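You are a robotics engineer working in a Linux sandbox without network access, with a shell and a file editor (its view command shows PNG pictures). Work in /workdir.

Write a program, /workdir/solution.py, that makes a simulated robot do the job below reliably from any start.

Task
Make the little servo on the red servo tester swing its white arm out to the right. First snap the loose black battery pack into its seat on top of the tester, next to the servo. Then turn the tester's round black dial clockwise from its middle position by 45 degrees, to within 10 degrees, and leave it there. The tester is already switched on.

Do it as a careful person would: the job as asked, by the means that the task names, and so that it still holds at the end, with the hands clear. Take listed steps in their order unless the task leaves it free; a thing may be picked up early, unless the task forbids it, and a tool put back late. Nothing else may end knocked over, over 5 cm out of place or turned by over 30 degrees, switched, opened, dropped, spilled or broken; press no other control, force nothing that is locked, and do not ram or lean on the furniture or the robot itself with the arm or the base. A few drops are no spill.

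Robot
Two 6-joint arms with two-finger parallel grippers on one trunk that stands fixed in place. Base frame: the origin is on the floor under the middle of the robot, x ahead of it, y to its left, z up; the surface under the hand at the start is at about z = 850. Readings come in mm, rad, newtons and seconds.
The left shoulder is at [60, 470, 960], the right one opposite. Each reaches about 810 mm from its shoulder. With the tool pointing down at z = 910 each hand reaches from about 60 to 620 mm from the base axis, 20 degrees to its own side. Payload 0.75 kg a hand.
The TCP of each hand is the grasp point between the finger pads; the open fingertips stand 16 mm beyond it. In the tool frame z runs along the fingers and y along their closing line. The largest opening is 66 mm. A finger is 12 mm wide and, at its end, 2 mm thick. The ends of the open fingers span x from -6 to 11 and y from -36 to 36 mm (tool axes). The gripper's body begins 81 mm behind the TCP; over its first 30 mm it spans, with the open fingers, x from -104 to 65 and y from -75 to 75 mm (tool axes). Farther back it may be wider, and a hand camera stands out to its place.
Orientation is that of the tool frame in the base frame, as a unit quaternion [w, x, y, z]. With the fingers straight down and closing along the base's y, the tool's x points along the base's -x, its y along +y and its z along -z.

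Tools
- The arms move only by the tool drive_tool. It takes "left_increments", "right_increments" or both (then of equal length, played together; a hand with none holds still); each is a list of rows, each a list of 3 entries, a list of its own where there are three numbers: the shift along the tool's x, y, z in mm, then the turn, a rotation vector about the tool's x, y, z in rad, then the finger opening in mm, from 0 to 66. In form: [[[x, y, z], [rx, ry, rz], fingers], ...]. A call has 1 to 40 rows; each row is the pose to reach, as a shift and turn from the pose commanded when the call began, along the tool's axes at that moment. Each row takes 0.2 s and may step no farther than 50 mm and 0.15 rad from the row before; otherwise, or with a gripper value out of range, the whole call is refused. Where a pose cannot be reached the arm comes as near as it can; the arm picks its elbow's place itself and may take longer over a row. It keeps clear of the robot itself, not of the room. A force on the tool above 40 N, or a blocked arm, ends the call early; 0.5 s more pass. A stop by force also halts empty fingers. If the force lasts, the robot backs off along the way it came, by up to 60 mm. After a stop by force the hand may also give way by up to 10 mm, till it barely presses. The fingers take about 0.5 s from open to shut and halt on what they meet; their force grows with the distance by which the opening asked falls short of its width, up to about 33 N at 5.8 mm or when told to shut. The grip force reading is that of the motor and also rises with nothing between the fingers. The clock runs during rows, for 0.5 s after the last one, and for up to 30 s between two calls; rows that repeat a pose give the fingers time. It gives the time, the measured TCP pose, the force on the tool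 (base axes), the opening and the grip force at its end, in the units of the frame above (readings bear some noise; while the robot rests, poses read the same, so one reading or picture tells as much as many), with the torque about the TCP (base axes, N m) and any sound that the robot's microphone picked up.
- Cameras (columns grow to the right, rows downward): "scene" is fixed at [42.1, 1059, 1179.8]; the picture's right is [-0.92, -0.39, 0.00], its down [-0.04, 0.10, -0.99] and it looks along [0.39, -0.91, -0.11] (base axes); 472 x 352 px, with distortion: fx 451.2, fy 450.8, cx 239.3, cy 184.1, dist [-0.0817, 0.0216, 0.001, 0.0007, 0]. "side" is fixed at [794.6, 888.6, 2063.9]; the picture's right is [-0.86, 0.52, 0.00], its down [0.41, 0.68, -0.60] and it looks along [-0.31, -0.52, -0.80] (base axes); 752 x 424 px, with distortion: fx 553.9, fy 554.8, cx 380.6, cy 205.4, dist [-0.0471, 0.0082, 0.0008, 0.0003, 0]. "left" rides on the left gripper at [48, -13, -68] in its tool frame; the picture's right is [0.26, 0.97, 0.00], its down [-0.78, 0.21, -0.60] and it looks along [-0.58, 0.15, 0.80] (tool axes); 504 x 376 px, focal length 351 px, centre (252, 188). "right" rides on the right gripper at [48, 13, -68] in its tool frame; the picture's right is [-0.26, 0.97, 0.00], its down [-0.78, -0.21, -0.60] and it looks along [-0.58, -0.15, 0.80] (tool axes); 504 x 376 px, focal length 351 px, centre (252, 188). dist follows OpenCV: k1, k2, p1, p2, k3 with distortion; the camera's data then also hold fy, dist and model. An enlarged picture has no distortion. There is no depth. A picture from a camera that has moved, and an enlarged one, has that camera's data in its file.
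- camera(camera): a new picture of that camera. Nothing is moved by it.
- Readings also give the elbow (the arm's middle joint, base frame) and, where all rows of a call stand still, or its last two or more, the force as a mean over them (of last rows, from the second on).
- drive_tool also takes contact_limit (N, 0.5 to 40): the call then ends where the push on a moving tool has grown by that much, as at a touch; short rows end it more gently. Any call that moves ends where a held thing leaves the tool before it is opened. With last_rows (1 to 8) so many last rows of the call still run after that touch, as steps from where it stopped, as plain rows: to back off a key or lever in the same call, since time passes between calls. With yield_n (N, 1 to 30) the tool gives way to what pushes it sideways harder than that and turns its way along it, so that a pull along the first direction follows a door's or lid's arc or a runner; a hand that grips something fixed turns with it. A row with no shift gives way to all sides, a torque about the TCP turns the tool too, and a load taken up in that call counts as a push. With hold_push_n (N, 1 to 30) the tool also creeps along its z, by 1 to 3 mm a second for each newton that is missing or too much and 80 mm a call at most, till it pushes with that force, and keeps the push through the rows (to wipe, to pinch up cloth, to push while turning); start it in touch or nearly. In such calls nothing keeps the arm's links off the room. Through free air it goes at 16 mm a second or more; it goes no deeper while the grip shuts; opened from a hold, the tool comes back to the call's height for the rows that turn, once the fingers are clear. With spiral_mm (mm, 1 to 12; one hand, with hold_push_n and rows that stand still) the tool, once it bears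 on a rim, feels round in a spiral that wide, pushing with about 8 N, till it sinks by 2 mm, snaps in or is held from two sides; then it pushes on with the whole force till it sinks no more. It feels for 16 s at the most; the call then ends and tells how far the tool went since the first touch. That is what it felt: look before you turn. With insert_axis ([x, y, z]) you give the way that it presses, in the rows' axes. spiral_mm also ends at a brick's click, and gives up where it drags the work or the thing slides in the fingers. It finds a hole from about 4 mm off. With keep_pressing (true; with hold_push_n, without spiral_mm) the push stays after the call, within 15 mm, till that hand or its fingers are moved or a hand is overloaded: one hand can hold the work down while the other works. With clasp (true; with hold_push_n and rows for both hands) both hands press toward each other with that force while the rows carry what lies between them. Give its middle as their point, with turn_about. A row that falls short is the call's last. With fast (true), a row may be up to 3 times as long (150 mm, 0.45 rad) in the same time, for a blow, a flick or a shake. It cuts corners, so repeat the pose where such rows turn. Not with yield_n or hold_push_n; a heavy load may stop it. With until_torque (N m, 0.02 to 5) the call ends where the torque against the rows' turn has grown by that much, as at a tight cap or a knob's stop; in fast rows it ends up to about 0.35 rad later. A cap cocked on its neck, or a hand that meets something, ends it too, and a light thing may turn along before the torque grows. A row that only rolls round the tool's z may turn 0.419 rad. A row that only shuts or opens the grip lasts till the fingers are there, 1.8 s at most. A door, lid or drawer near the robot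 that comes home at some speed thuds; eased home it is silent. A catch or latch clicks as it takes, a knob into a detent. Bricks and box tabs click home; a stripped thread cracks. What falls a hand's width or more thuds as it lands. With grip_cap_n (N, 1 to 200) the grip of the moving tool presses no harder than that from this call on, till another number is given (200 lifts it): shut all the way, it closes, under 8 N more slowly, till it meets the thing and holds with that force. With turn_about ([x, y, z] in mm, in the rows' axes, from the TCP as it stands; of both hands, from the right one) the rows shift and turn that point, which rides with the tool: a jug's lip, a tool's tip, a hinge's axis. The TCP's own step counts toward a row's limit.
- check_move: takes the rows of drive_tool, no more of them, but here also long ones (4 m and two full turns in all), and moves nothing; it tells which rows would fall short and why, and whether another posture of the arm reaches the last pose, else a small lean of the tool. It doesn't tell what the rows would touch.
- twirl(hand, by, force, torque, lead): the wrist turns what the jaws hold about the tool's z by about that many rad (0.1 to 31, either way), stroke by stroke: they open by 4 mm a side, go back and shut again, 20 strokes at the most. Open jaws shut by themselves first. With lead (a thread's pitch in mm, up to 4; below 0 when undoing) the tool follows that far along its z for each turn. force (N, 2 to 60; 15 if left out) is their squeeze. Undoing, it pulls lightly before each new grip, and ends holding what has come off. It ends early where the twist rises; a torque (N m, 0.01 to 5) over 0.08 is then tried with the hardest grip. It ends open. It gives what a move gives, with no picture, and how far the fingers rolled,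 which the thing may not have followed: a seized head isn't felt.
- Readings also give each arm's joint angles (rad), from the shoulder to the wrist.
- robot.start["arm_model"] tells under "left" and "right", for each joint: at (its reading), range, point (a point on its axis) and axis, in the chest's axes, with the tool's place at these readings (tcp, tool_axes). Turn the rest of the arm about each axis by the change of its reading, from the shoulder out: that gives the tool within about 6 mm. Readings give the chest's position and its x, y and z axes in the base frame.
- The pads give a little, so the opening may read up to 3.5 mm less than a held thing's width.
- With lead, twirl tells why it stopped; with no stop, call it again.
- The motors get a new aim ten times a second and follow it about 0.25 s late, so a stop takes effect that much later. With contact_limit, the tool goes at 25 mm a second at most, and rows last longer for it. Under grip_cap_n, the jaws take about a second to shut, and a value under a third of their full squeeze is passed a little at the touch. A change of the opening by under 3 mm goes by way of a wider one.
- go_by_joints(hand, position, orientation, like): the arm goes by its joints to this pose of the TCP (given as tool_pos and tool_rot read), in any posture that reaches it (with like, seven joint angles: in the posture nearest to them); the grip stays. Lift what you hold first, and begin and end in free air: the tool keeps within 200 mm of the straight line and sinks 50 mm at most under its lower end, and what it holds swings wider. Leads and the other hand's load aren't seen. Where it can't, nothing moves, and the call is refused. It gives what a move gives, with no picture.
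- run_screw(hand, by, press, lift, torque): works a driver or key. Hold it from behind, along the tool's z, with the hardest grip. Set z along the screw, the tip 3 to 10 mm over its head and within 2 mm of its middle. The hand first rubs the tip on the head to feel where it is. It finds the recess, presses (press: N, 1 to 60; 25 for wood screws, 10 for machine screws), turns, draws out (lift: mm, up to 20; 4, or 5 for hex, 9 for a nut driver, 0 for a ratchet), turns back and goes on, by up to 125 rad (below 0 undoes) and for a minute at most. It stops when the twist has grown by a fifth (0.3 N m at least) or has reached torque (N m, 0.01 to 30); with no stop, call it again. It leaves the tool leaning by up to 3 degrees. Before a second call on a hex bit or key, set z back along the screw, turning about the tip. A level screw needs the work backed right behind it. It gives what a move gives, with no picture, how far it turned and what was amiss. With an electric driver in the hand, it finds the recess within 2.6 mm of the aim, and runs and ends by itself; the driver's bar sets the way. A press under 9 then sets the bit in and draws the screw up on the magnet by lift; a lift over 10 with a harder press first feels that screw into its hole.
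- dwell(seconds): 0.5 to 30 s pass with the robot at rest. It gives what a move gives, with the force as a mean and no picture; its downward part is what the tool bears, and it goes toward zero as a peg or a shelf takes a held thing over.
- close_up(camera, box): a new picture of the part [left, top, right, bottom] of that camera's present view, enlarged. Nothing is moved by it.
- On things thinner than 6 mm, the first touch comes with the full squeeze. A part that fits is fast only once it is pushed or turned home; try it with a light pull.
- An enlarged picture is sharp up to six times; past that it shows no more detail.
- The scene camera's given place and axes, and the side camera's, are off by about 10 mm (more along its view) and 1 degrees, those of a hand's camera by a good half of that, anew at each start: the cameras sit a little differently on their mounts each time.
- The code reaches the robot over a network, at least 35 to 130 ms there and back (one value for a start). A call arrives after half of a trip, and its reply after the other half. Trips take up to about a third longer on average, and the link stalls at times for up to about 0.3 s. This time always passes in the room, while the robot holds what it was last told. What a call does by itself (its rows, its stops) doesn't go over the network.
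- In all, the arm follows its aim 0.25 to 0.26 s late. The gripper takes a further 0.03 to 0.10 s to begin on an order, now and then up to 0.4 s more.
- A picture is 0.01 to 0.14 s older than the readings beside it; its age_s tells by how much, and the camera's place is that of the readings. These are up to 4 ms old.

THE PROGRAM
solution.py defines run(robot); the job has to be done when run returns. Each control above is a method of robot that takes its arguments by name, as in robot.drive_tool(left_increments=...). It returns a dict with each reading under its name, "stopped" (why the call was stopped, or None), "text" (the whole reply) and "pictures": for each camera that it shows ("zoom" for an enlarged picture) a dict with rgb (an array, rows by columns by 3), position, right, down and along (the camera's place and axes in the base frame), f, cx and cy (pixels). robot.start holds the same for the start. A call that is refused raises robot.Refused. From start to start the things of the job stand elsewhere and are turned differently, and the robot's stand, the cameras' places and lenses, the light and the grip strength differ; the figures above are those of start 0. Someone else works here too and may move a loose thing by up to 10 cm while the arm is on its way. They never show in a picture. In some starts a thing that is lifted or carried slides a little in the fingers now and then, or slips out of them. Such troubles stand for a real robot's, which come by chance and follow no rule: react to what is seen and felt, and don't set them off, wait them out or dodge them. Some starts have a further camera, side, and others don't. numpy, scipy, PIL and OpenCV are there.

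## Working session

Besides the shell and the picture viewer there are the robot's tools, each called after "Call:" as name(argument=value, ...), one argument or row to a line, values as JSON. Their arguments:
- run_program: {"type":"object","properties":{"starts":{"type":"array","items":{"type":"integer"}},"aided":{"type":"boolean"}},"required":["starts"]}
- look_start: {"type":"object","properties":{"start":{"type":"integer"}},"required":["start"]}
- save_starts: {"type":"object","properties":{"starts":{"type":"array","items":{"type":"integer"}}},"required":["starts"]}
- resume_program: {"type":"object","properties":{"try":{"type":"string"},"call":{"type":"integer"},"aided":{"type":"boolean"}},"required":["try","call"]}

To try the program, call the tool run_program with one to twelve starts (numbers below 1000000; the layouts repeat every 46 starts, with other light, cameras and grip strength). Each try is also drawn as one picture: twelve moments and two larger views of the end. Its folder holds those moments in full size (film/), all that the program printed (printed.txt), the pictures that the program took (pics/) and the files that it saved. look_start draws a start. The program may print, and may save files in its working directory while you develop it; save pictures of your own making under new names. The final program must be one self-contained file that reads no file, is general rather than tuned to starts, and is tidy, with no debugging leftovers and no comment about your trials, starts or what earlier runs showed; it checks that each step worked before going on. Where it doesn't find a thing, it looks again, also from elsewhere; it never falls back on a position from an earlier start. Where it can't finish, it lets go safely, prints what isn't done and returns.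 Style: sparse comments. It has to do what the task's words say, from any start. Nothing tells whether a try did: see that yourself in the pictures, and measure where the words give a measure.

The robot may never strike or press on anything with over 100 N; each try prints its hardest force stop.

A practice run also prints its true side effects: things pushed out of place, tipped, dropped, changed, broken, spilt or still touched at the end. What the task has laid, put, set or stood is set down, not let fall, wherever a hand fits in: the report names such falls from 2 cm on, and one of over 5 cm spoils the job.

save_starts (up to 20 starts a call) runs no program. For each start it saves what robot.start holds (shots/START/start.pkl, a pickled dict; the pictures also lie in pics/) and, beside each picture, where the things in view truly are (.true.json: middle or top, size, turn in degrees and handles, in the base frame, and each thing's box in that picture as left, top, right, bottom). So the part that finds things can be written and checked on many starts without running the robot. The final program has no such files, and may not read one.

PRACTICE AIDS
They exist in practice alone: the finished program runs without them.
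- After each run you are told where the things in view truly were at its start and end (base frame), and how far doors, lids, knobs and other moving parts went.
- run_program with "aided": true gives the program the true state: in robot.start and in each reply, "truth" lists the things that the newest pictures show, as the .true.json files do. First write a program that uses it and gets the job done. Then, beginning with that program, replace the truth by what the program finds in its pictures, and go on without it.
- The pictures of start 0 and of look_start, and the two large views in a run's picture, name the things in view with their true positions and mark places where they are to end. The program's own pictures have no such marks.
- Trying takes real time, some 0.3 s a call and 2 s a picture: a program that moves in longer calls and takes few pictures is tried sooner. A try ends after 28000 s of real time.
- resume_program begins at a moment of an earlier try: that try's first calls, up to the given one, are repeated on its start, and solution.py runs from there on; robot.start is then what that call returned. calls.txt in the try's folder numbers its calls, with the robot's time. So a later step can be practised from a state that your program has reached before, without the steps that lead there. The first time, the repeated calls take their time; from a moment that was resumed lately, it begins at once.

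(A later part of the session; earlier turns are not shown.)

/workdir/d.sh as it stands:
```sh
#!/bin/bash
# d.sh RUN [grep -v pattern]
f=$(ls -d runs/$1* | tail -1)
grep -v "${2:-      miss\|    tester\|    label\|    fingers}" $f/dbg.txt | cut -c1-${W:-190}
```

```bash
cd /workdir; cat src/p5_arm.py
```

```text
# ---------------------------------------------------------------- the arms

PARKED = {hand: shift(300, -450 * side, 1150) @ leaning(pi, 0) for hand, side in SIDE.items()}
STIFFNESS = np.array([130, 170, 150, 37, 37, 9]) * 1000.
USUAL_LAG = np.array([[.003, .043, .015, .005, .004, .007], [-.003, .006, -.001, -.006, -.003, -.007]])
LEVERS = np.array([600, 600, 450, 300, 300, 250])


class Arm:
    """One arm. Friction leaves each joint short of its aim by a lag that depends on the way it last moved."""

    def __init__(self, robot, hand):
        self.robot, self.hand = robot, hand
        self.lag = USUAL_LAG.copy()
        self.camera_at, self.finger_images = CAMERA_AT[hand], []
        self.opening, self.held, self.snapped = OPEN, None, False
        self.read(robot.start)
        self.aim = self.command(self.q, 0)
        self.first_view = self.view_of(robot.start, [])

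    def read(self, reply):
        h = self.hand
        self.tool = pose(Rotation.from_quat(np.roll(reply[h + "_tool_rot"], -1)).as_matrix(), reply[h + "_tool_pos"])
        self.q, self.width, self.squeeze = joints(h, self.tool), reply[h + "_width"], reply[h + "_grasp_force"]
        self.snapped |= "snap" in str(reply.get("heard"))
        if reply.get("stopped"):
            self.aim = self.command(self.q, 0)
        if self.held is not None and (self.squeeze < 8 or self.width < 24):
            self.held = None
            raise Trouble("the pack slipped out of the fingers")
        if reply.get("stopped"):
            raise Trouble(reply["stopped"])

    def command(self, q, way):
        lag = np.where(way > 0, self.lag[1], np.where(way < 0, self.lag[0], self.lag.mean(0)))
        return forward(self.hand, np.clip(q - lag, LOW, HIGH + .012))

    def angles(self, poses, roll):
        """Joint angles along the poses, the last joint going on from roll as far as it can."""
        q = joints(self.hand, np.array(poses))
        q[:, 5] = np.unwrap(np.r_[roll, q[:, 5]])[1:]
        if not reachable(self.hand, np.array(poses)).all():
            raise Trouble(f"a pose is out of the {self.hand} arm's reach")
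        return np.clip(q, LOW, HIGH)

    def drive(self, aims, **options):
        path = [self.aim]
        for aim in aims:
            far, turn = apart(path[-1], aim)
            n = int(max(far / 48, turn / .14)) + 1
            path += list(between(path[-1], aim, np.arange(1, n + 1) / n))
        for k in range(1, len(path), 40):
            rows = [[D[:3, 3].tolist(), rotvec(D).tolist(), self.opening] for D in inv(self.aim) @ path[k:k + 40]]
            reply = self.robot.drive_tool(**{self.hand + "_increments": rows}, **options)
            self.aim = path[k:k + 40][-1]
            self.read(reply)

    def play(self, qs, free=True):
        """Moves through the joint angles; in free air the lags are learnt from where it ends."""
        qs = np.vstack([self.q, qs])
        self.drive(self.command(qs[1:], np.diff(qs, axis=0)))
        if free:
            dbg("      miss", (self.tool - forward(self.hand, qs[-1]))[:3, 3].round(1), (1000 * (self.q - qs[-1])).round())
            if apart(self.tool, forward(self.hand, qs[-1]))[0] > 25:
                raise Trouble(f"the {self.hand} arm fell short")
            late, last = qs[-1] - qs[-5:][0], qs[-1] - qs[-2]
            for j in np.flatnonzero((abs(late) > .006) & (late * last > 0)):
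                self.lag[int(late[j] > 0), j] += .5 * (self.q[j] - qs[-1, j])
            self.lag = np.clip(self.lag, USUAL_LAG - .02, USUAL_LAG + .02)

    def line(self, goal, free=True):
        far, turn = apart(self.tool, goal)
        n = int(max(far, 150 * turn) / 7) + 3
        shares = np.r_[.04, 1 - (1 - np.arange(1, n + 1) / n) ** 1.6]
        self.play(self.angles(between(self.tool, goal, shares), self.q[5]), free)

    def travel(self, goal, things, room, then=None):
        """Goes by the lowest way that leaves room; the wrist arrives ready to go on to the pose then."""
        points = gripper_points(round(self.width))
        if self.held is not None:
            points = np.vstack([points, apply(self.held, lattice([(-24, 24, -24, 24, -15, 15)], 12))])
        ends = np.array([self.tool, pulled_in(self.hand, goal)])
        last = self.angles(ends[1:], joints(self.hand, goal if then is None else then)[5])[0]
        for lift in (0, 15, 30, 45, 60, 80, 105, 140, 190):
            tops = [pulled_in(self.hand, shift(z=max(ends[:, 2, 3].min() + lift - T[2, 3], 0)) @ T) for T in ends]
            corners = [self.q, *self.angles(tops[:1], self.q[5]), *self.angles(tops[1:], last[5]), last]
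            qs = [self.q]
            for a, b in zip(corners, corners[1:]):
                qs += list(np.linspace(a, b, int(np.ceil(norm((b - a) * LEVERS) / 32 - .01)) + 1)[1:])
            path = forward(self.hand, np.array(qs))
            gaps = clearance(path, things, points)
            gone = np.r_[0, np.cumsum(norm(np.diff(qs, axis=0) * LEVERS, axis=1))]
            if (gaps > np.minimum(room, np.minimum(gaps[0] + gone / 8, gaps[-1] + (gone[-1] - gone) / 8)) - 2).all():
                before = qs[max(len(qs) - 2, 0)]
                return self.play(qs[1:-1] + [before + (last - before) * share for share in (.5, .8, .95, 1)])
        raise Trouble(f"no free way for the {self.hand} arm")

    def park(self, things):
        self.travel(PARKED[self.hand], things, 45)
        self.read(self.robot.go_by_joints(
            hand=self.hand, position=self.aim[:3, 3].tolist(), like=np.insert(self.q, 2, 0).tolist(),
            orientation=np.roll(Rotation.from_matrix(self.aim[:3, :3]).as_quat(), 1).tolist()))

    def press(self, goal, force):
        """Goes down to goal and on, with each joint aimed so that it pushes straight down with that force."""
        q = self.angles([goal], self.q[5])[0]
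        rise = (forward(self.hand, q + 1e-5 * np.eye(6)) - forward(self.hand, q))[:, 2, 3] / 1e-5
        self.drive(self.command(q - np.arange(0, force + 1, 2)[:, None] * rise / STIFFNESS, q - self.q))

    def grip(self, opening, force=200):
        self.opening = float(opening)
        self.drive([self.aim] * 2, grip_cap_n=force)

    def release(self, opening):
        """Stops pushing, opens and draws back."""
        self.held = None
        self.drive([self.command(self.q, 0)])
        self.grip(opening)
        self.line(pulled_in(self.hand, backed(self.tool, LOOK_FROM)))
        if opening < OPEN:
            self.grip(OPEN)

    def view_of(self, reply, blockers):
        picture = reply["pictures"][self.hand]
        view = View(picture, camera_pose(picture, apply(self.tool, CAMERA_AT[self.hand])),
                    [(self.tool, finger_boxes(self.width)), *blockers])
        if self.width > OPEN - 1 and len(self.finger_images) < 3:
            self.finger_images.append(blur(np.log(view.rgb.sum(2) + 20), 1))
            self.camera_at = CAMERA_AT[self.hand] - fingers_offset(view, self.tool, np.mean(self.finger_images, 0))
        view.at[:3, 3] = apply(self.tool, self.camera_at)
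        return view

    def look(self, blockers=()):
        return self.view_of(self.robot.camera(camera=self.hand), blockers)

    def close_up(self, view, T, box):
        """An enlarged view of the box of a thing at T."""
        uv = np.clip(view.project(lattice([box], 999), T), 0, view.size)
        size = view.size * np.clip(((uv.max(0) - uv.min(0) + 12) / view.size).max(), 1 / 6, 1)
        corner = np.clip((uv.max(0) + uv.min(0) - size) / 2, 0, view.size - size)
        reply = self.robot.close_up(camera=self.hand, box=[int(v) for v in np.r_[corner, corner + size]])
        return View(reply["pictures"]["zoom"], view.at, view.blockers)
```

```bash
cd /workdir; sed -n 1,330p src/p6_job.py
```

```text
# ---------------------------------------------------------------- the job

DIAL_GOAL, DIAL_TOLERANCE = radians(45), radians(3.5)
DOWN = np.array([0, 0, -1.])
LOOKOUTS = grid(400, 680, -450, 450, 140, TABLE).reshape(-1, 3)
PECKS = grid(-6, 6, -6, 6, .4)[..., :2]


class Job:
    def __init__(self, robot):
        self.arms = {hand: Arm(robot, hand) for hand in SIDE}
        self.arm = None
        self.tester = self.grabbed_at = None
        self.dragged = np.eye(4)
        self.pack, self.picked_at, self.box, self.label = None, None, PACK_BOX, "up"
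        self.ground = np.zeros(GROUND.shape[:2])
        self.seated, self.dial = False, None
        self.margin = 8

    @property
    def snapped(self):
        return any(arm.snapped for arm in self.arms.values())

    def things(self, pack=True):
        known = [(self.tester, TESTER_BOXES + SWUNG_HORN if self.seated else TESTER_BOXES)]
        known += [(self.pack, [self.box])] * (pack and (self.arm is None or self.arm.held is None))
        return [(at, boxes) for at, boxes in known if at is not None]

    def clutter(self):
        X = GROUND[self.ground < 0]
        return X[np.all([distance(X, at, boxes) > 15 for at, boxes in self.things()], 0)]

    def use(self, hand):
        if self.arm not in (None, self.arms[hand]):
            self.arm.park(self.things())
        self.arm = self.arms[hand]
        return self.arm

    # ------------------------------------------------------------ finding things

    def look_at(self, target, far, direction=DOWN):
        """A view of the target from about that direction, or None where no hand gets there."""
        costs = both_hands(view_costs, target, direction, far)
        for cost, (hand, arm) in zip(costs, self.arms.items()):
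            cost += abs(joints(hand, view_poses(hand, target, far)) - arm.q).max(1) / 6 + .5 * (arm is not self.arm)
        if not (best := cheapest(costs)):
            return None
        self.use(best[0]).travel(view_poses(best[0], target, far)[best[1]], self.things(), 40)
        return self.arm.look()

    def look_around(self, near):
        """Views of the table, first of where the thing last was and then of what hasn't been seen."""
        targets = np.vstack([LOOKOUTS.mean(0) if near is None else np.r_[near[:2, 3], TABLE], LOOKOUTS])
        around = targets[:, None] + grid(-60, 60, -60, 60, 20).reshape(-1, 3)
        far, seen = norm(targets - targets[0], axis=1), np.zeros(around.shape[:2], bool)
        for _ in targets:
            k = np.argmin(far + 400 * seen.mean(1))
            far[k] = inf
            if view := self.look_at(targets[k], 380):
                seen |= view.shows(around)
                yield view

    def note_tester(self, T):
        """Takes a sighting of the tester; gives the correction that levels the hand's readings."""
        C = levelling(T, self.arm.tool[:3, 3], TESTER_TOP)
        self.tester = C @ T
        if self.grabbed_at is not None:
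            self.dragged, self.grabbed_at = self.dragged @ inv(self.grabbed_at) @ self.tester, None
        return C

    def tester_model(self):
        return LOADED_TESTER if self.snapped else BARE_TESTER

    def spot_tester(self, view):
        """Tells whether the view shows the tester, and if so levels the view by it."""
        if (T := search_tester(view, self.tester_model())) is not None:
            C = self.note_tester(T)
            view.at, view.blockers = C @ view.at, [(C @ at, boxes) for at, boxes in view.blockers]
            dbg("  tester at", show(self.tester))
        return T is not None

    def note_ground(self, view, things):
        seen = bare_ground(view, things)
        self.ground = np.where(seen, seen, self.ground)

    def spot_box(self, view, tester_seen, near=None):
        """Something like the pack, on the table or else on the tester."""
        def allowed(X):
            reach = np.min([norm(X - at, axis=-1) for at in SHOULDER.values()], 0)
            return (reach < 790) & (True if near is None else norm((X - near[:3, 3])[..., :2], axis=-1) < 60)

        def beside(X):
            return allowed(X) & (distance(X, self.tester @ shift(z=10), CASE) > (8 if tester_seen else 35))

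        def on_top(X):
            free = (distance(X, self.tester @ shift(z=35), CASE) < 1) & (distance(X, self.tester, SERVO + DIAL) > 14)
            return allowed(X) & free & (distance(X, self.tester @ SEATED, [(0,) * 6]) > 30 * seat_is_bare(view, self.tester))

        return (search_box(view, TABLE, self.things(False), beside)
                or tester_seen and search_box(view, TESTER_TOP, [], on_top))

    def examine(self, T):
        """Looks at what may be the pack from nearer, to learn where it is and which way its label faces."""
        if not (view := self.look_at(T[:3, 3], 240)):
            return False
        T, box = self.spot_box(view, self.spot_tester(view), T) or (T, None)
        zoom, level = self.arm.close_up(view, T, (-40, 40, -40, 40, -20, 20)), T[2, 3] - (box or FLAT_BOX)[5]
        flat = shift(z=level + PACK_BOX[5] - T[2, 3]) @ T
        upright = search_label(zoom, flat, 16, range(0, 360, 10))
        if upright is not None:
            askew = tilt(upright) > .2
            self.pack = upright if askew else shift(*upright[:2, 3], flat[2, 3]) @ rz(yaw(upright))
            self.box, self.label = PACK_BOX, "up"
        elif box:
            self.pack, self.box, self.label = T, box, "down" if box == FLAT_BOX else "side"
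        else:
            return False
        self.note_ground(view, self.things())
        if self.label == "side":
            self.find_label_side()
        dbg("  pack at", show(self.pack), self.label)
        return True

    def find_label_side(self):
        """Turns the frame of a pack that stands on its side so that the label faces along -x."""
        for pack in sorted((self.pack, self.pack @ rz(pi)), key=lambda T: -T[0, 0]):
            if view := self.look_at(pack[:3, 3], 220, pack[:3, :3] @ [.7, 0, -.7]):
                T = (self.spot_box(view, False, pack) or [pack])[0]
                face = pose(pack[:3, :3], T[:3, 3]) @ ry(-pi / 2)
                zoom = self.arm.close_up(view, face, (-35, 35, -35, 35, 0, 15))
                found = search_label(zoom, face, 18, range(0, 360, 90), (-15, 0, 15)) is not None
                self.pack = pack if found else pack @ rz(pi)
                return

    def check_seat(self, view):
        """Whether the view shows the snapped pack in its seat."""
        seat = self.tester @ SEATED
        T = search_label(self.arm.close_up(view, seat, (-30, 30, -30, 30, 0, 15)), seat, 8, (0,), (-8, 0, 8))
        dbg("  in seat", T is not None and show(inv(seat) @ T))
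        return T is not None and norm((inv(seat) @ T)[:2, 3]) < 5 and abs(yaw(inv(seat) @ T)) < .1

    def check_dial(self, view, tester):
        zoom = self.arm.close_up(view, tester @ shift(*DIAL_AT), (-16, 16, -16, 16, 10, 18))
        if (angle := read_dial(zoom, tester)) is not None:
            self.dial = angle
        dbg("  dial", angle and round(degrees(angle), 1))
        return angle is not None

    def survey(self):
        view = next(filter(self.spot_tester, self.look_around(self.tester)), None)
        if view is None:
            raise Trouble("the tester is nowhere to be seen")
        self.seated = self.snapped and self.check_seat(view)
        if self.seated:
            self.pack, self.box, self.label = self.tester @ SEATED, PACK_BOX, "up"
            self.note_ground(view, self.things())
            self.check_dial(view, self.tester)
            return
        self.note_ground(view, self.things(False))
        at_hand = [(view, True)] + [(arm.first_view, False) for arm in self.arms.values() if self.pack is None]
        further = ((view, self.spot_tester(view)) for view in self.look_around(self.pack))
        for view, tester_seen in itertools.chain(at_hand, further):
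            if (found := self.spot_box(view, tester_seen)) and self.examine(found[0]):
                return
        raise Trouble("the pack is nowhere to be seen")

    # ------------------------------------------------------------ coming up to things

    def see_tester(self, guess):
        self.view = self.arm.look()
        T = fit_tester(self.view, self.tester_model(), guess)[0]
        if T is None and (T := search_tester(self.view, self.tester_model())) is None:
            raise Trouble("the tester is not where it was")
        self.note_tester(T)
        if self.seated:
            self.pack = self.tester @ SEATED
        return T

    def see_pack(self, guess):
        view, T = self.arm.look(), None
        if self.label == "up":
            T = search_label(view, guess, 8)
            if T is None:
                T = search_label(view, guess, 45, (-10, 0, 10), (-15, 0, 15))
        elif found := search_box(view, self.pack[2, 3] - self.box[5], [],
                                 lambda X: norm((X - guess[:3, 3])[..., :2], axis=-1) < 45, [self.box]):
            period = pi if self.label == "side" else pi / 2
            T = found[0] @ rz(period * round(wrap(yaw(guess) - yaw(found[0])) / period))
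        if T is None:
            raise Trouble("the pack is not where it was")
        self.pack = T if tilt(self.pack) > .2 else shift(*T[:2, 3], self.pack[2, 3]) @ rz(yaw(T))
        return T

    def close_in(self, hand, at, grips, costs, see, distances):
        """Measures a thing anew from each of the distances; gives its pose and the index of the best grip."""
        arm, k = self.use(hand), None
        for far in distances:
            cost = costs(at) + (0 if k is None else norm(grips - grips[k], axis=(1, 2)).clip(0, 1) * 3)
            if cost.min() == inf:
                raise Trouble(f"the {hand} hand finds no grip within reach")
            k = cost.argmin()
            arm.travel(backed(at @ grips[k], far), self.things(), 30, at @ grips[k])
            guess, at = at, see(at)
            dbg("   close", hand, far, k, round(cost[k], 1), "jump", show(inv(guess) @ at), "q", arm.q)
            if (np.array(apart(guess, at)) > (50, .35)).any():
                raise Trouble("something has been moved")
        if abs(arm.q[5] + wrap(joints(hand, at @ grips[k])[5] - arm.q[5])) > HIGH[5] + .16:
            raise Trouble(f"the {hand} wrist can't turn far enough")
        return at, k

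    # ------------------------------------------------------------ the pack

    def pick(self, hand, costs):
        pack, k = self.close_in(hand, self.pack, GRASPS, lambda at: costs + arm_cost(hand, at @ GRASPS, 0),
                                self.see_pack, (80, 30))
        arm = self.arm
        arm.grip(PACK_OPENING)
        arm.line(pack @ GRASPS[k])
        arm.grip(0)
        dbg("  gripped", arm.width, arm.squeeze, "off", show(inv(pack) @ arm.tool @ inv(GRASPS[k])))
        if min(abs(arm.width + 1 - side) for side in (30, 44, 48)) > 3.5:
            raise Trouble("the fingers didn't close on the pack")
        self.picked_at, arm.held = pack, inv(arm.tool) @ pack
        arm.line(pulled_in(hand, shift(z=20) @ arm.tool))
        if self.label == "up":
            self.check_held(arm.look())

    def check_held(self, view):
        arm = self.arm
        if (T := search_label(view, arm.tool @ arm.held, 12, (-10, 0, 10))) is None:
            raise Trouble("the pack can't be made out between the fingers")
        dbg("   held moved", show(inv(arm.tool @ arm.held) @ T))
        arm.held = inv(arm.tool) @ T

    def set_down(self, place):
        arm, down = self.arm, place @ inv(self.arm.held)
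        arm.travel(shift(z=25) @ down, self.things(), 15, down)
        if self.label == "up":
            self.check_held(arm.look())
        down = place @ inv(arm.held)
        arm.line(pulled_in(arm.hand, shift(z=7) @ down))
        arm.press(pulled_in(arm.hand, shift(z=-4) @ down), 6)
        dbg("  set down", show(inv(place) @ arm.tool @ arm.held))
        self.pack = place
        arm.release(PACK_OPENING)

    def move_pack(self, picks, wishes, tip_over):
        """Picks the pack and sets it down elsewhere, tipped toward its far side if asked."""
        holds, box = (TIPPED, STANDING_BOX if self.label == "down" else FLAT_BOX) if tip_over else (GRASPS, self.box)
        known = sample(blur(self.ground != 0, 8), (SPOTS[None, :, :2] - GROUND[0, 0, :2]) / CELL)[0] > .45
        free = norm(SPOTS[:, None] - self.clutter(), axis=-1).min(1, initial=inf) > 55
        free &= distance(SPOTS, self.tester, CASE) > 65
        for spots in (SPOTS[free & known], SPOTS[free]):
            if plan := plan_set_down(spots, box[5], self.pack, picks, holds, wishes, self.things(False), self.margin + 15):
                break
        else:
            raise Trouble("no place to set the pack down")
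        hand, k, place = plan
        dbg("MOVE PACK", hand, k, show(place), tip_over)
        same = (HEADINGS == HEADINGS[k]) & (picks[list(SIDE).index(hand)] < inf)
        self.pick(hand, np.where(same, 10 * abs(LEANS - LEANS[k]), inf))
        self.set_down(place @ holds[k] @ inv(GRASPS[k]))

    def seat_pack(self, hand, picks):
        """Measures the seat with the empty hand in its working posture, then fetches the pack."""
        tester, k = self.close_in(hand, self.tester, SEATED @ GRASPS, lambda at: picks + seat_costs(hand, at, 0),
                                  self.see_tester, (80, 40, 15))
        self.arm.line(pulled_in(hand, backed(self.arm.tool, 45)))
        same = (HEADINGS == HEADINGS[k]) & (picks + seat_costs(hand, tester, 0) < inf)
        self.pick(hand, np.where(same, 10 * abs(LEANS - LEANS[k]), inf))
        self.press_home(tester)

    def press_home(self, tester):
        """Presses the pack where its sockets are likeliest to meet the studs, until it snaps."""
        arm = self.arm

        def over(z, offset=(0, 0)):
            return tester @ shift(*offset, z) @ SEATED @ inv(arm.held)

        arm.travel(over(35), self.things(), 12, over(0))
        chance, drift = np.exp(-norm(PECKS, axis=-1) ** 2 / 8), np.zeros(2)
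        for peck in range(10):
            view = arm.look()
            self.check_held(view)
            view.blockers.append((arm.tool @ arm.held, [(-23, 23, -25, 25, -16, 16)]))
            seen, share, count = fit_edges(BARE_TESTER, view, tester, (9, 6, 4, 2, 2), (1e6, 1e6, 2e4, 3, 3, 100))
            dbg("   past the pack", show(inv(tester @ SEATED) @ seen @ SEATED), round(share, 2), count)
            if share < .25:
                raise Trouble("the tester is not where it was")
            if clearance(self.tester @ inv(tester) @ over(0), self.things(), gripper_points(round(arm.width))) < 0:
                raise Trouble("the pack has slid too far in the fingers")
            target = PECKS.reshape(-1, 2)[blur(chance, 2).argmax()]
            arm.line(over(18, target - drift))
            arm.line(over(6, target - drift))
            landed = inv(tester @ SEATED) @ arm.tool @ arm.held
            arm.press(over(2, target - drift), 10)
            dbg("  peck", target.round(1), show(landed), "->", show(inv(tester @ SEATED) @ arm.tool @ arm.held), arm.snapped)
            if arm.snapped:
                self.pack = self.tester @ SEATED
                return arm.release(PACK_OPENING)
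            drift += .6 * (landed[:2, 3] - target)
            chance *= 1 - .9 * np.exp(-(norm(PECKS - landed[:2, 3], axis=-1) / 1.7) ** 4)
            arm.line(pulled_in(arm.hand, over(28)))
        raise Trouble("the pack didn't snap in")

    def work_on_pack(self):
        for arm in self.arms.values():
            arm.snapped = False
        room = room_cost(self.pack @ GRASPS, self.things(False), PACK_OPENING)
        picks = room + both_hands(arm_cost, self.pack @ GRASPS, self.margin)
        if self.label == "up":
            wishes = both_hands(seat_costs, self.tester, self.margin)
        else:
            wishes = np.tile(np.where((LEANS > .6) & ((HEADINGS == 0) | (self.label == "down")), 0, inf), (2, 1))
        best = cheapest(picks + wishes)
        if best and self.label == "up":
            dbg("SEAT", best, round((picks + wishes).min(), 1))
            self.seat_pack(best[0], picks[list(SIDE).index(best[0])])
        elif best:
            self.move_pack(picks + wishes, None, True)
        else:
            self.move_pack(picks, wishes, False)

    # ------------------------------------------------------------ the tester

    def slide_tester(self, goals):
        """Holds the tester by its servo and slides it to the first of the goals that it can."""
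        room = np.full(len(SERVO_GRIPS), inf)
        for width in set(SERVO_OPENINGS):
```

```bash
cd /workdir; sed -n 331,700p src/p6_job.py
```

```text
            room[SERVO_OPENINGS == width] = room_cost(self.tester @ SERVO_GRIPS[SERVO_OPENINGS == width], self.things(), width)
        obstacles = self.clutter()
        if not self.seated:
            obstacles = np.vstack([obstacles, apply(self.pack, lattice([self.box], 20))])
        for goal in itertools.islice(goals, 300):
            move = inv(self.tester) @ goal
            best = cheapest(room + both_hands(slide_costs, self.tester, move, self.margin))
            if best and free_to_slide(self.tester, goal, obstacles):
                break
        else:
            raise Trouble("no way to slide the tester")
        hand = best[0]
        dbg("SLIDE", best, show(move))
        tester, k = self.close_in(hand, self.tester, SERVO_GRIPS, lambda at: room + slide_costs(hand, at, move, 0),
                                  self.see_tester, (80, 30))
        arm = self.arm
        arm.grip(SERVO_OPENINGS[k])
        arm.line(tester @ SERVO_GRIPS[k])
        self.grabbed_at = self.tester
        arm.grip(0, 20)
        dbg("  gripped servo", arm.width, arm.squeeze)
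        if arm.width < 14:
            raise Trouble("the fingers didn't close on the servo")
        end = tester @ move @ SERVO_HOLDS[k]
        arm.line(pulled_in(hand, shift(z=-1) @ end), free=False)
        dbg("  slid", show(inv(end) @ arm.tool))
        guess = arm.tool @ inv(SERVO_HOLDS[k])
        arm.release(SERVO_OPENINGS[k])
        self.see_tester(guess)
        dbg("  dragged", show(self.dragged))

    def turn_dial(self):
        angle = (self.dial or 0) - DIAL_GOAL
        best = cheapest(both_hands(stroke_costs, self.tester, angle, self.margin))
        if not best:
            raise Trouble("the dial is out of reach")
        hand = best[0]
        dbg("DIAL", best, round(degrees(angle)))
        tester, k = self.close_in(hand, self.tester, DIAL_GRIPS, lambda at: stroke_costs(hand, at, angle, 0).min(0),
                                  self.see_tester, (80, 32))
        arm = self.arm
        if self.check_dial(self.view, tester) and abs(self.dial - DIAL_GOAL - angle) > radians(8):
            return
        part = DIAL_STEP * (stroke_costs(hand, tester, angle, 0)[:, k].argmin() + 1.5)
        part = np.clip((self.dial or 0) - DIAL_GOAL, -part, part)
        arm.grip(DIAL_OPENING)
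        arm.line(tester @ DIAL_GRIPS[k])
        arm.grip(0, 12)
        dbg("  gripped dial", arm.width, arm.squeeze, "off", show(inv(tester @ DIAL_GRIPS[k]) @ arm.tool))
        if not 16 < arm.width < 30:
            raise Trouble("the fingers didn't close on the dial")
        axis, start = tester @ shift(*DIAL_AT), arm.tool
        turns = np.linspace(0, part, int(abs(part) / radians(3)) + 3)[1:]
        arm.play(arm.angles([pulled_in(hand, T) for T in shift(z=-1) @ axis @ rz(turns) @ inv(axis) @ start], arm.q[5]), False)
        self.dial = (self.dial or 0) - yaw(inv(axis) @ arm.tool @ inv(start) @ axis)
        dbg("  turned", round(degrees(part)), "->", round(degrees(self.dial), 1))
        arm.release(DIAL_OPENING)
        tester = self.see_tester(tester)
        self.check_dial(self.view, tester)

    # ------------------------------------------------------------ all of it

    def undone(self):
        wants = [("the pack is not snapped into its seat", self.seated),
                 ("the dial is not at 45 degrees", self.dial is not None and abs(self.dial - DIAL_GOAL) < DIAL_TOLERANCE),
                 ("the tester is not back in its place", displacement(self.dragged) < 1.1)]
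        return [what for what, done in wants if not done]

    def step(self):
        """Takes the next step; tells whether it needs a look from above afterward."""
        home = self.tester @ inv(self.dragged)
        if self.seated and self.dial is not None and abs(self.dial - DIAL_GOAL) < DIAL_TOLERANCE:
            self.slide_tester(iter(between(self.tester, home, (1, .85, .7, .55, .4))))
        elif not within_reach(self.tester, self.seated, self.margin):
            self.slide_tester(nearer_places(home, self.seated, self.margin + 10))
        elif self.seated:
            self.turn_dial()
        else:
            self.work_on_pack()

    def let_go(self):
        """Sets down what is held, opens the fingers and takes the hand away."""
        arm = self.arm
        if arm.held is not None and not arm.snapped:
            self.set_down(self.picked_at)
        elif arm.opening < OPEN or arm.tool[2, 3] < TESTER_TOP + 70:
            arm.release(min(max(arm.width + 14, DIAL_OPENING), OPEN))
        arm.park(self.things())


def run(robot):
    job, setbacks = Job(robot), 0
    for arm in job.arms.values():
        arm.park([])
    for _ in range(30):
        try:
            job.survey()
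            if not job.undone():
                break
            job.step()
        except (Trouble, robot.Refused) as trouble:
            dbg("TROUBLE", trouble)
            print("Setback:", trouble)
            setbacks += 1
            job.let_go()
            if setbacks > 8:
                break
    job.let_go()
    print("Not done: " + "; ".join(job.undone()) if job.undone() else "Done.")
```

```bash
cd /workdir; ls runs | tail; ./d.sh 016_start0 "      miss\|    fingers" | sed -n 1,200p
```

```text
008_start70
009_start3
010_start3
011_start3
012_start3
013_start3
014_start3
015_start3
016_start0
016_start3
  6  19.7     tester [559.5 -21.6 881.5] r[  1.8   0.9 -19.9] 0.85 322
  6  19.7     tester [548.3  -2.1 850.9] r[ 4.4 -2.8 69.1] 0.18 68
  6  19.7     tester [568.7 -35.5 864.8] r[16.9 -4.2  6. ] 0.09 34
  6  19.7     tester [532.6 -54.3 890.2] r[   5.8   -8.1 -156.2] 0.06 23
  6  19.7     tester [587.2 -54.3 838.2] r[ -10.2   23.4 -130.6] 0.1 36
  6  19.7   tester at [562.2 -30.5 880. ] r[  0.   0. -20.]
  6  19.7     boxes 0.65 [ 476. -186.] 15; 0.60 [ 470. -183.] 23; 0.22 [719. 241.] 15;
  8  25.8     tester [573.4 -68.7 868.3] r[   3.9  -10.8 -113.7] 0.12 24
  8  25.8     tester [595.7 -58.7 864. ] r[  -4.7   -4.4 -139.4] 0.08 17
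  8  25.8     tester [617.3 -85.8 872.8] r[ -5.6   8.  179.7] 0.03 9
  8  25.8     tester [563.1 -79.1 884.9] r[ -5.9   0.8 156.9] 0.23 26
  8  25.8     tester [563.6 -41.1 905.4] r[ -3.6  15.6 -22.5] 0.28 25
  8  25.8     boxes 0.85 [ 458. -198.] 23; 0.75 [ 466. -199.] 15;
  9  25.8     label [ 458.8 -196.3  865.7] r[  6.9  -0.4 -92.1] 0.99
  9  25.8   pack at [ 458.8 -196.3  865. ] r[ -0.   -0.  -92.2] up
  9  25.8 SLIDE ('left', 36) [-9.4 -3.4  0. ] r[ 0. -0. -6.]
 13  43.2     tester [556.  -28.5 881.7] r[  2.2  12.1 -23.7] 0.11 22
 13  43.2     tester [557.6 -18.7 878.5] r[  0.    0.3 -17.3] 0.76 155
 13  43.2     tester [528.2 -72.1 868.3] r[   8.6    6.4 -106.7] 0.15 44
 13  43.2     tester [507.7  -3.1 877.9] r[ -2.1   2.3 163.8] 0.14 54
 13  43.2     tester [500.3  16.9 887.1] r[-6.7 -3.1 75.6] 0.14 46
 13  43.2     tester [505.1  10.6 875.8] r[ -2.    9.  146.7] 0.06 22
 13  43.2    close left 80 36 0.5 jump [-8.4  9.5 -1.5] r[-0.   0.3  2.7] q [ 0.91  0.62  1.02 -0.38  0.99 -2.47]
 15  46.1     tester [557.8 -18.  879. ] r[  0.1   0.4 -17.2] 0.79 127
 15  46.1    close left 30 36 0.5 jump [0.  0.7 0.5] r[-0.   0.1  0. ] q [ 0.89  0.67  1.09 -0.43  0.9  -2.36]
 18  51.7   gripped servo 19.8 19.0
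 19  53.5   slid [ 3.2  1.  -0.3] r[-0.5  0.4 -0.3]
 24  60.6     tester [547.2 -20.1 879.1] r[  0.    0.1 -23. ] 0.7 116
 24  60.6   dragged [-9.8 -5.1  0. ] r[ 0.  -0.  -5.8]
 26  63.3     tester [546.6 -21.5 878.2] r[  0.    0.3 -23.3] 0.84 321
 26  63.3     tester [531.9 -27.2 911.5] r[  -9.5    2.8 -113.3] 0.14 53
 26  63.3     tester [500.5  -3.9 876.5] r[  8.5  -4.2 157. ] 0.14 52
 26  63.3     tester [510.6  13.6 865.8] r[-12.7   6.6  46.7] 0.12 47
 26  63.3     tester [514.8 -15.  872.6] r[ -2.4  -3.7 107. ] 0.08 31
 26  63.3   tester at [547.7 -21.8 880. ] r[ -0.    0.  -23.3]
 26  63.3     boxes 0.26 [625. -51.] 15; 0.15 [632. -47.] 23; 0.10 [723. -50.] 15;
 26  63.3     boxes 0.16 [621. -20.] 15; 0.11 [609. -42.] 15; -0.00 [575. -37.] 23;
 30  81.3     tester [536.5 -34.7 858.4] r[  3.5   0.6 106. ] 0.11 22
 30  81.3     tester [497.2 -53.1 909.1] r[ 4.7 -4.8 84.9] 0.04 8
 30  81.3     tester [544.3 -27.6 819.9] r[   5.2   -6.1 -142.3] 0.07 18
 30  81.3     tester [507.8 -55.2 883.5] r[   9.8   -9.2 -119.9] 0.06 18
 30  81.3     tester [540.2 -42.1 848.9] r[  7.7  -6.8 176.5] 0.07 18
 30  81.3     boxes 0.89 [ 468. -201.] 23; 0.63 [ 467. -193.] 15; 0.39 [ 240. -120.] 15;
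 32  85.0     boxes 0.70 [ 482. -192.] 15; 0.58 [ 463. -192.] 23;
 33  85.0     label [ 468.1 -202.3  868.2] r[ 4.3  1.  88.1] 0.25
 33  85.0     label [ 501.7 -188.8  863.3] r[  4.1 -15.8 -93. ] 0.23
 33  85.0     label [ 467.3 -190.5  867.5] r[ 5.4 11.9 81.4] 0.15
 35  91.0     boxes 0.84 [ 445. -204.] 15; 0.81 [ 453. -209.] 23;
 36  91.0     label [ 453.5 -208.6  862.5] r[-72.2 -70.8  68.1] 0.36
 36  91.0     label [ 456.1 -207.9  858.5] r[ 69.4 -69.3 -68.9] 0.25
 36  91.0     label [ 449.7 -208.5  849.9] r[-69.6 -68.2  68.9] 0.23
 36  91.0   pack at [ 482.  -192.4  873. ] r[  0.   0. 178.] side
 36  91.0 MOVE PACK right 40 [ 540. -200.  873.] r[ 0.  0. 90.] False
 38  96.5     boxes 0.66 [ 462. -195.] 15; 0.37 [ 475. -177.] 15;
 38  96.5    close right 80 40 0.1 jump [20.1  2.9  0. ] r[ 0.  0. 42.] q [0.41 0.38 1.45 0.41 1.15 1.88]
 38  96.5 TROUBLE something has been moved
 42 111.6     tester [543.3 -23.2 878.2] r[ -0.4   1.4 -25.6] 0.84 315
 42 111.6     tester [526.3  -0.7 830.3] r[ 5.9  1.7 64.3] 0.2 77
 42 111.6     tester [487.3  14.4 870.8] r[ -2.6   6.7 142.7] 0.09 31
 42 111.6     tester [529.5 -38.7 897.9] r[  -2.     4.4 -118.5] 0.1 39
 42 111.6     tester [521.3 -74.1 873.2] r[  8.6 -18.6 154.8] 0.11 40
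 42 111.6   tester at [550.1 -22.7 880. ] r[  0.   -0.  -25.6]
 42 111.6     boxes 0.79 [ 476. -176.] 15; 0.70 [ 470. -175.] 23; 0.02 [479. -75.] 15;
 44 117.7     tester [565.9 -77.2 893.3] r[  12.1    3.9 -145.1] 0.06 16
 44 117.7     tester [542.2 -78.6 871.9] r[   6.    -0.7 -125.9] 0.04 13
 44 117.7     tester [557.  -24.7 883.8] r[  0.3  -0.4 -25. ] 0.86 123
 44 117.7     tester [ 552.7 -141.4  956.1] r[ 16.5  11.3 164.5] 0.08 18
 44 117.7     tester [545.3 -35.8 864.9] r[ -2.8   6.9 106.8] 0.15 28
 44 117.7   tester at [556.  -25.3 880. ] r[ -0.   0. -25.]
 44 117.7     boxes 0.88 [ 455. -197.] 23; 0.70 [ 464. -195.] 15;
 45 117.7     label [ 454.2 -197.4  862.8] r[  4.7  -1.2 -92. ] 0.99
 45 117.7   pack at [ 454.2 -197.4  865. ] r[ -0.  -0. -92.] up
 45 117.7 SEAT ('right', 21) 2.8
 48 129.5     tester [551.9 -28.2 876.6] r[ -1.8  -0.1 -23.5] 0.18 58
 48 129.5     tester [539.5 -22.4 876.3] r[ -2.7   1.4 -23.8] 0.76 231
 48 129.5     tester [555.5 -10.6 875.7] r[-4.1 -1.3 31.5] 0.05 16
 48 129.5     tester [519.6 -44.8 894.1] r[   1.6   -0.8 -130.5] 0.07 12
 48 129.5     tester [526.1 -21.7 878.5] r[  3.   -4.7 164.6] 0.09 18
 48 129.5     tester [540.7 -73.1 874.8] r[   3.3   -0.8 -103.6] 0.03 8
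 48 129.5    close right 80 21 2.8 jump [-16.2  -4.3  -3.7] r[-2.9  0.8  1.2] q [0.57 0.81 0.77 0.45 0.97 2.43]
 50 132.2     tester [541.2 -21.5 876.7] r[ -2.5   1.9 -23.7] 0.79 239
 50 132.2    close right 40 21 2.6 jump [1.2 1.5 0.5] r[0.1 0.5 0.1] q [0.6  0.87 0.77 0.43 0.94 2.44]
 52 134.0     tester [541.5 -20.6 876.9] r[ -2.4   1.9 -23.8] 0.82 212
 52 134.0    close right 15 21 2.8 jump [-0.1  1.   0.2] r[ 0.1  0.  -0. ] q [0.61 0.94 0.71 0.44 0.94 2.44]
 56 148.0     label [ 455.8 -195.7  869.7] r[ -0.4   2.8 -90.7] 0.97
 56 148.0    close right 80 21 0.8 jump [-1.8  1.5  4.7] r[-2.1  1.5  1.4] q [ 0.89  0.14  1.97 -0.89  0.76 -1.62]
 58 150.0     label [ 454.6 -195.1  868.1] r[ -0.    3.3 -90.3] 0.98
 58 150.0    close right 30 21 0.9 jump [-0.5 -1.2 -1.6] r[-0.1  0.6  0.3] q [ 0.83  0.24  1.98 -0.94  0.62 -1.59]
 61 155.1   gripped 43.4 33.0 off [-2.7  1.9  1.9] r[ 0.1  0.2 -0.2]
 63 156.9     label [ 455.7 -190.9  890. ] r[  2.3   2.3 -89.6] 0.98
 63 156.9    held moved [-3.6 -0.1 -0.6] r[1.9 0.5 0.8]
 66 169.2     label [593.4   1.3 907.5] r[ 14.8  -1.6 -26. ] 0.97
 66 169.2    held moved [  0.6  15.3 -11.9] r[17.7  0.1 -2.3]
 66 169.2    past the pack [ 0.9 -1.2  0. ] r[-0.  -0.  -0.5] 0.71 81
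 66 169.2 TROUBLE a pose is out of the right arm's reach
 69 181.5     label [ 459.3 -195.4  892.9] r[  3.9   3.7 -89.4] 0.93
 69 181.5    held moved [-0.7  2.  -2.3] r[1.5 2.7 1.2]
 71 184.9   set down [ 0.2 -0.7 -4. ] r[-0.1  0.2 -0. ]
 79 207.1     tester [543.6 -23.5 878.5] r[ -0.1   1.2 -25.5] 0.84 318
 79 207.1     tester [527.4  -1.9 833.8] r[ 5.8  0.3 64.7] 0.19 73
 79 207.1     tester [550.3 -36.1 873.4] r[ 10.  -16.4  -5.3] 0.13 49
 79 207.1     tester [529.5 -38.5 895.1] r[  -1.7    5.3 -119.8] 0.11 40
 79 207.1     tester [522.5 -71.8 878.8] r[ 11.5   0.4 154.3] 0.1 37
 79 207.1   tester at [549.3 -24.1 880. ] r[  0.   -0.  -25.5]
 79 207.1     boxes 0.78 [ 477. -171.] 15; 0.72 [ 471. -173.] 23; 0.03 [479. -77.] 15;
 81 213.4     tester [557.  -24.8 883.2] r[  0.6  -1.1 -25. ] 0.86 167
 81 213.4     tester [547.4 -67.1 863.1] r[  -2.1    1.2 -132.5] 0.05 14
 81 213.4     tester [ 563.  -117.3  915.4] r[ 17.8  -7.2 165.2] 0.09 24
 81 213.4     tester [549.6 -45.8 862.1] r[ -8.5  -4.3 125.3] 0.1 23
 81 213.4     tester [573.5   6.7 847.3] r[-15.8 -10.4  47.5] 0.26 36
 81 213.4   tester at [554.1 -25.6 880. ] r[  0.  -0. -25.]
 81 213.4     boxes 0.88 [ 454. -195.] 23; 0.69 [ 463. -195.] 15;
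 82 213.4     label [ 454.  -194.1  865. ] r[  4.2  -0.8 -90.5] 0.99
 82 213.4   pack at [ 454.  -194.1  865. ] r[ -0.   -0.  -90.5] up
 82 213.4 SEAT ('right', 21) 2.7
 85 225.1     tester [553.  -28.7 876.5] r[ -1.6  -0.  -23.5] 0.19 61
 85 225.1     tester [539.5 -22.4 876.4] r[ -2.7   1.8 -23.7] 0.8 246
 85 225.1     tester [553.8 -10.2 872. ] r[ 4.4 -5.7 25.5] 0.06 21
 85 225.1     tester [536.3  -4.  878.3] r[ 4.1 -1.3 51.6] 0.09 28
 85 225.1     tester [518.9 -45.8 904.7] r[  -4.8   -3.2 -135. ] 0.09 15
 85 225.1     tester [526.1 -21.8 879.1] r[  3.5  -8.9 162.4] 0.09 19
 85 225.1    close right 80 21 2.7 jump [-14.6  -3.2  -3.6] r[-3.   1.1  1.3] q [0.57 0.79 0.8  0.45 0.96 2.43]
 87 227.9     tester [541.3 -21.3 876.8] r[ -2.5   1.8 -23.8] 0.81 247
 87 227.9    close right 40 21 2.8 jump [1.2 1.7 0.5] r[ 0.2  0.1 -0.1] q [0.6  0.88 0.75 0.43 0.97 2.44]
 89 229.7     tester [542.1 -20.8 877.2] r[ -2.5   1.9 -23.8] 0.82 213
 89 229.7    close right 15 21 2.9 jump [0.5 0.8 0.5] r[0.  0.1 0. ] q [0.61 0.95 0.7  0.44 0.94 2.44]
 93 243.7     label [ 457.6 -191.6  869. ] r[ -0.1   2.6 -89.1] 0.97
 93 243.7    close right 80 21 0.9 jump [-2.5  3.6  4. ] r[-1.7  1.6  1.4] q [ 0.89  0.13  1.97 -0.89  0.73 -1.64]
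 95 245.8     label [ 455.9 -191.2  867.8] r[ -0.2   3.3 -88.8] 0.98
 95 245.8    close right 30 21 1.0 jump [-0.4 -1.7 -1.2] r[-0.5  0.4  0.3] q [ 0.83  0.24  1.98 -0.96  0.59 -1.59]
 98 251.1   gripped 43.1 32.8 off [ 0.6 -0.1 -0.4] r[ 0.  -0.3 -0. ]
100 252.9     label [ 455.2 -191.9  887.7] r[  1.3   2.7 -88.9] 0.98
100 252.9    held moved [-0.4  0.5 -0.3] r[ 1.3  0.5 -0. ]
103 265.1     label [588.2  -9.3 915.6] r[ -2.    3.3 -22.9] 0.97
103 265.1    held moved [ 0.1  0.7 -3.2] r[0.5 1.2 0.7]
103 265.1    past the pack [ 0.2 -0.9  0. ] r[-0.  -0.  -0.4] 0.69 62
106 270.3   # drive_tool ['heard: snap']
106 270.3   peck [0. 0.] [-0.7  0.2  2.2] r[-0.5  0.2 -0. ] -> [-0.7 -3.2 -0.5] r[-0.7  0.9 -0.4] True
112 280.2     tester [531.9 -30.7 873. ] r[ -1.7   2.4 -24.6] 0.83 195
112 280.2     tester [528.3 -18.1 897.2] r[-2.5 -7.5 64.9] 0.23 54
112 280.2     tester [533.  -48.9 870.2] r[ 5.1 -2.9  7.8] 0.07 17
112 280.2     tester [512.  -82.5 870.6] r[ 18.7 -14.5 155.4] 0.19 45
112 280.2     tester [518.4 -58.7 913.8] r[  -2.2   -7.1 -136.1] 0.14 35
112 280.2   tester at [544.3 -25.2 880. ] r[  0.    0.  -24.6]
113 280.2     label [589.7 -17.2 893.5] r[ -3.    0.5 -24.5] 0.99
113 280.2   in seat [-0.   0.2 -1.5] r[-3.  -0.1  0.1]
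114 280.2     mark -1.0 1.76
114 280.2   dial -0.0
114 280.2 DIAL ('right', 8, 309) -45
116 284.7     tester [541.  -24.6 865.1] r[ -7.5   5.6 -23. ] 0.21 37
116 284.7     tester [537.8 -33.6 871.8] r[ -4.1   1.7 -24.5] 0.73 142
116 284.7     tester [483.3  -0.5 896.1] r[  3.    2.8 143.9] 0.14 22
116 284.7     tester [530.3 -17.1 868.8] r[ 1.1  0.3 64.4] 0.23 43
116 284.7     tester [516.5 -82.  889.3] r[ 11.    0.1 -99.7] 0.15 31
116 284.7     tester [535.5 -66.  874.3] r[  -3.5    6.7 -157.1] 0.1 16
116 284.7    close right 80 309 0.8 jump [ -2.4 -10.3  -8.2] r[-4.3  0.8  0.1] q [0.56 0.76 0.79 0.59 1.36 1.89]
118 287.0     tester [539.8 -30.6 871.5] r[ -3.7   2.1 -24.7] 0.69 74
118 287.0    close right 32 309 0.9 jump [ 0.7  3.6 -0. ] r[ 0.3  0.6 -0.2] q [0.59 0.83 0.82 0.55 1.33 1.9 ]
119 287.0     mark 2.0 2.14
119 287.0   dial -0.0
122 292.6   gripped dial 23.8 9.7 off [ 0.6  1.  -0.9] r[-0.5  0.  -0.3]
123 296.6   turned -45 -> 44.9
128 303.8     tester [540.1 -28.6 875.5] r[ -1.1   1.8 -24.1] 0.84 114
129 303.8     mark 44.0 1.88
129 303.8   dial 45.5
131 306.5     tester [535.  -28.3 874.3] r[ -0.6   2.3 -24.2] 0.8 187
131 306.5     tester [526.2 -14.2 887.7] r[ -0.9 -11.1  64.9] 0.19 45
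131 306.5     tester [515.1 -79.4 874. ] r[ 12.9  -7.  157.1] 0.14 36
131 306.5     tester [546.8 -44.4 867.6] r[ 2.3 13.4  9.2] 0.06 14
131 306.5     tester [520.3 -45.1 890.2] r[   0.9    4.1 -122.1] 0.17 43
131 306.5   tester at [545.9 -28.  880. ] r[ -0.    0.  -24.2]
132 306.5     label [591.4 -19.9 892.9] r[ -3.1  -0.3 -24.2] 0.99
132 306.5   in seat [ 0.1  0.  -2.1] r[-2.9 -0.9  0. ]
133 306.5     mark 50.0 1.78
133 306.5   dial 45.5
```

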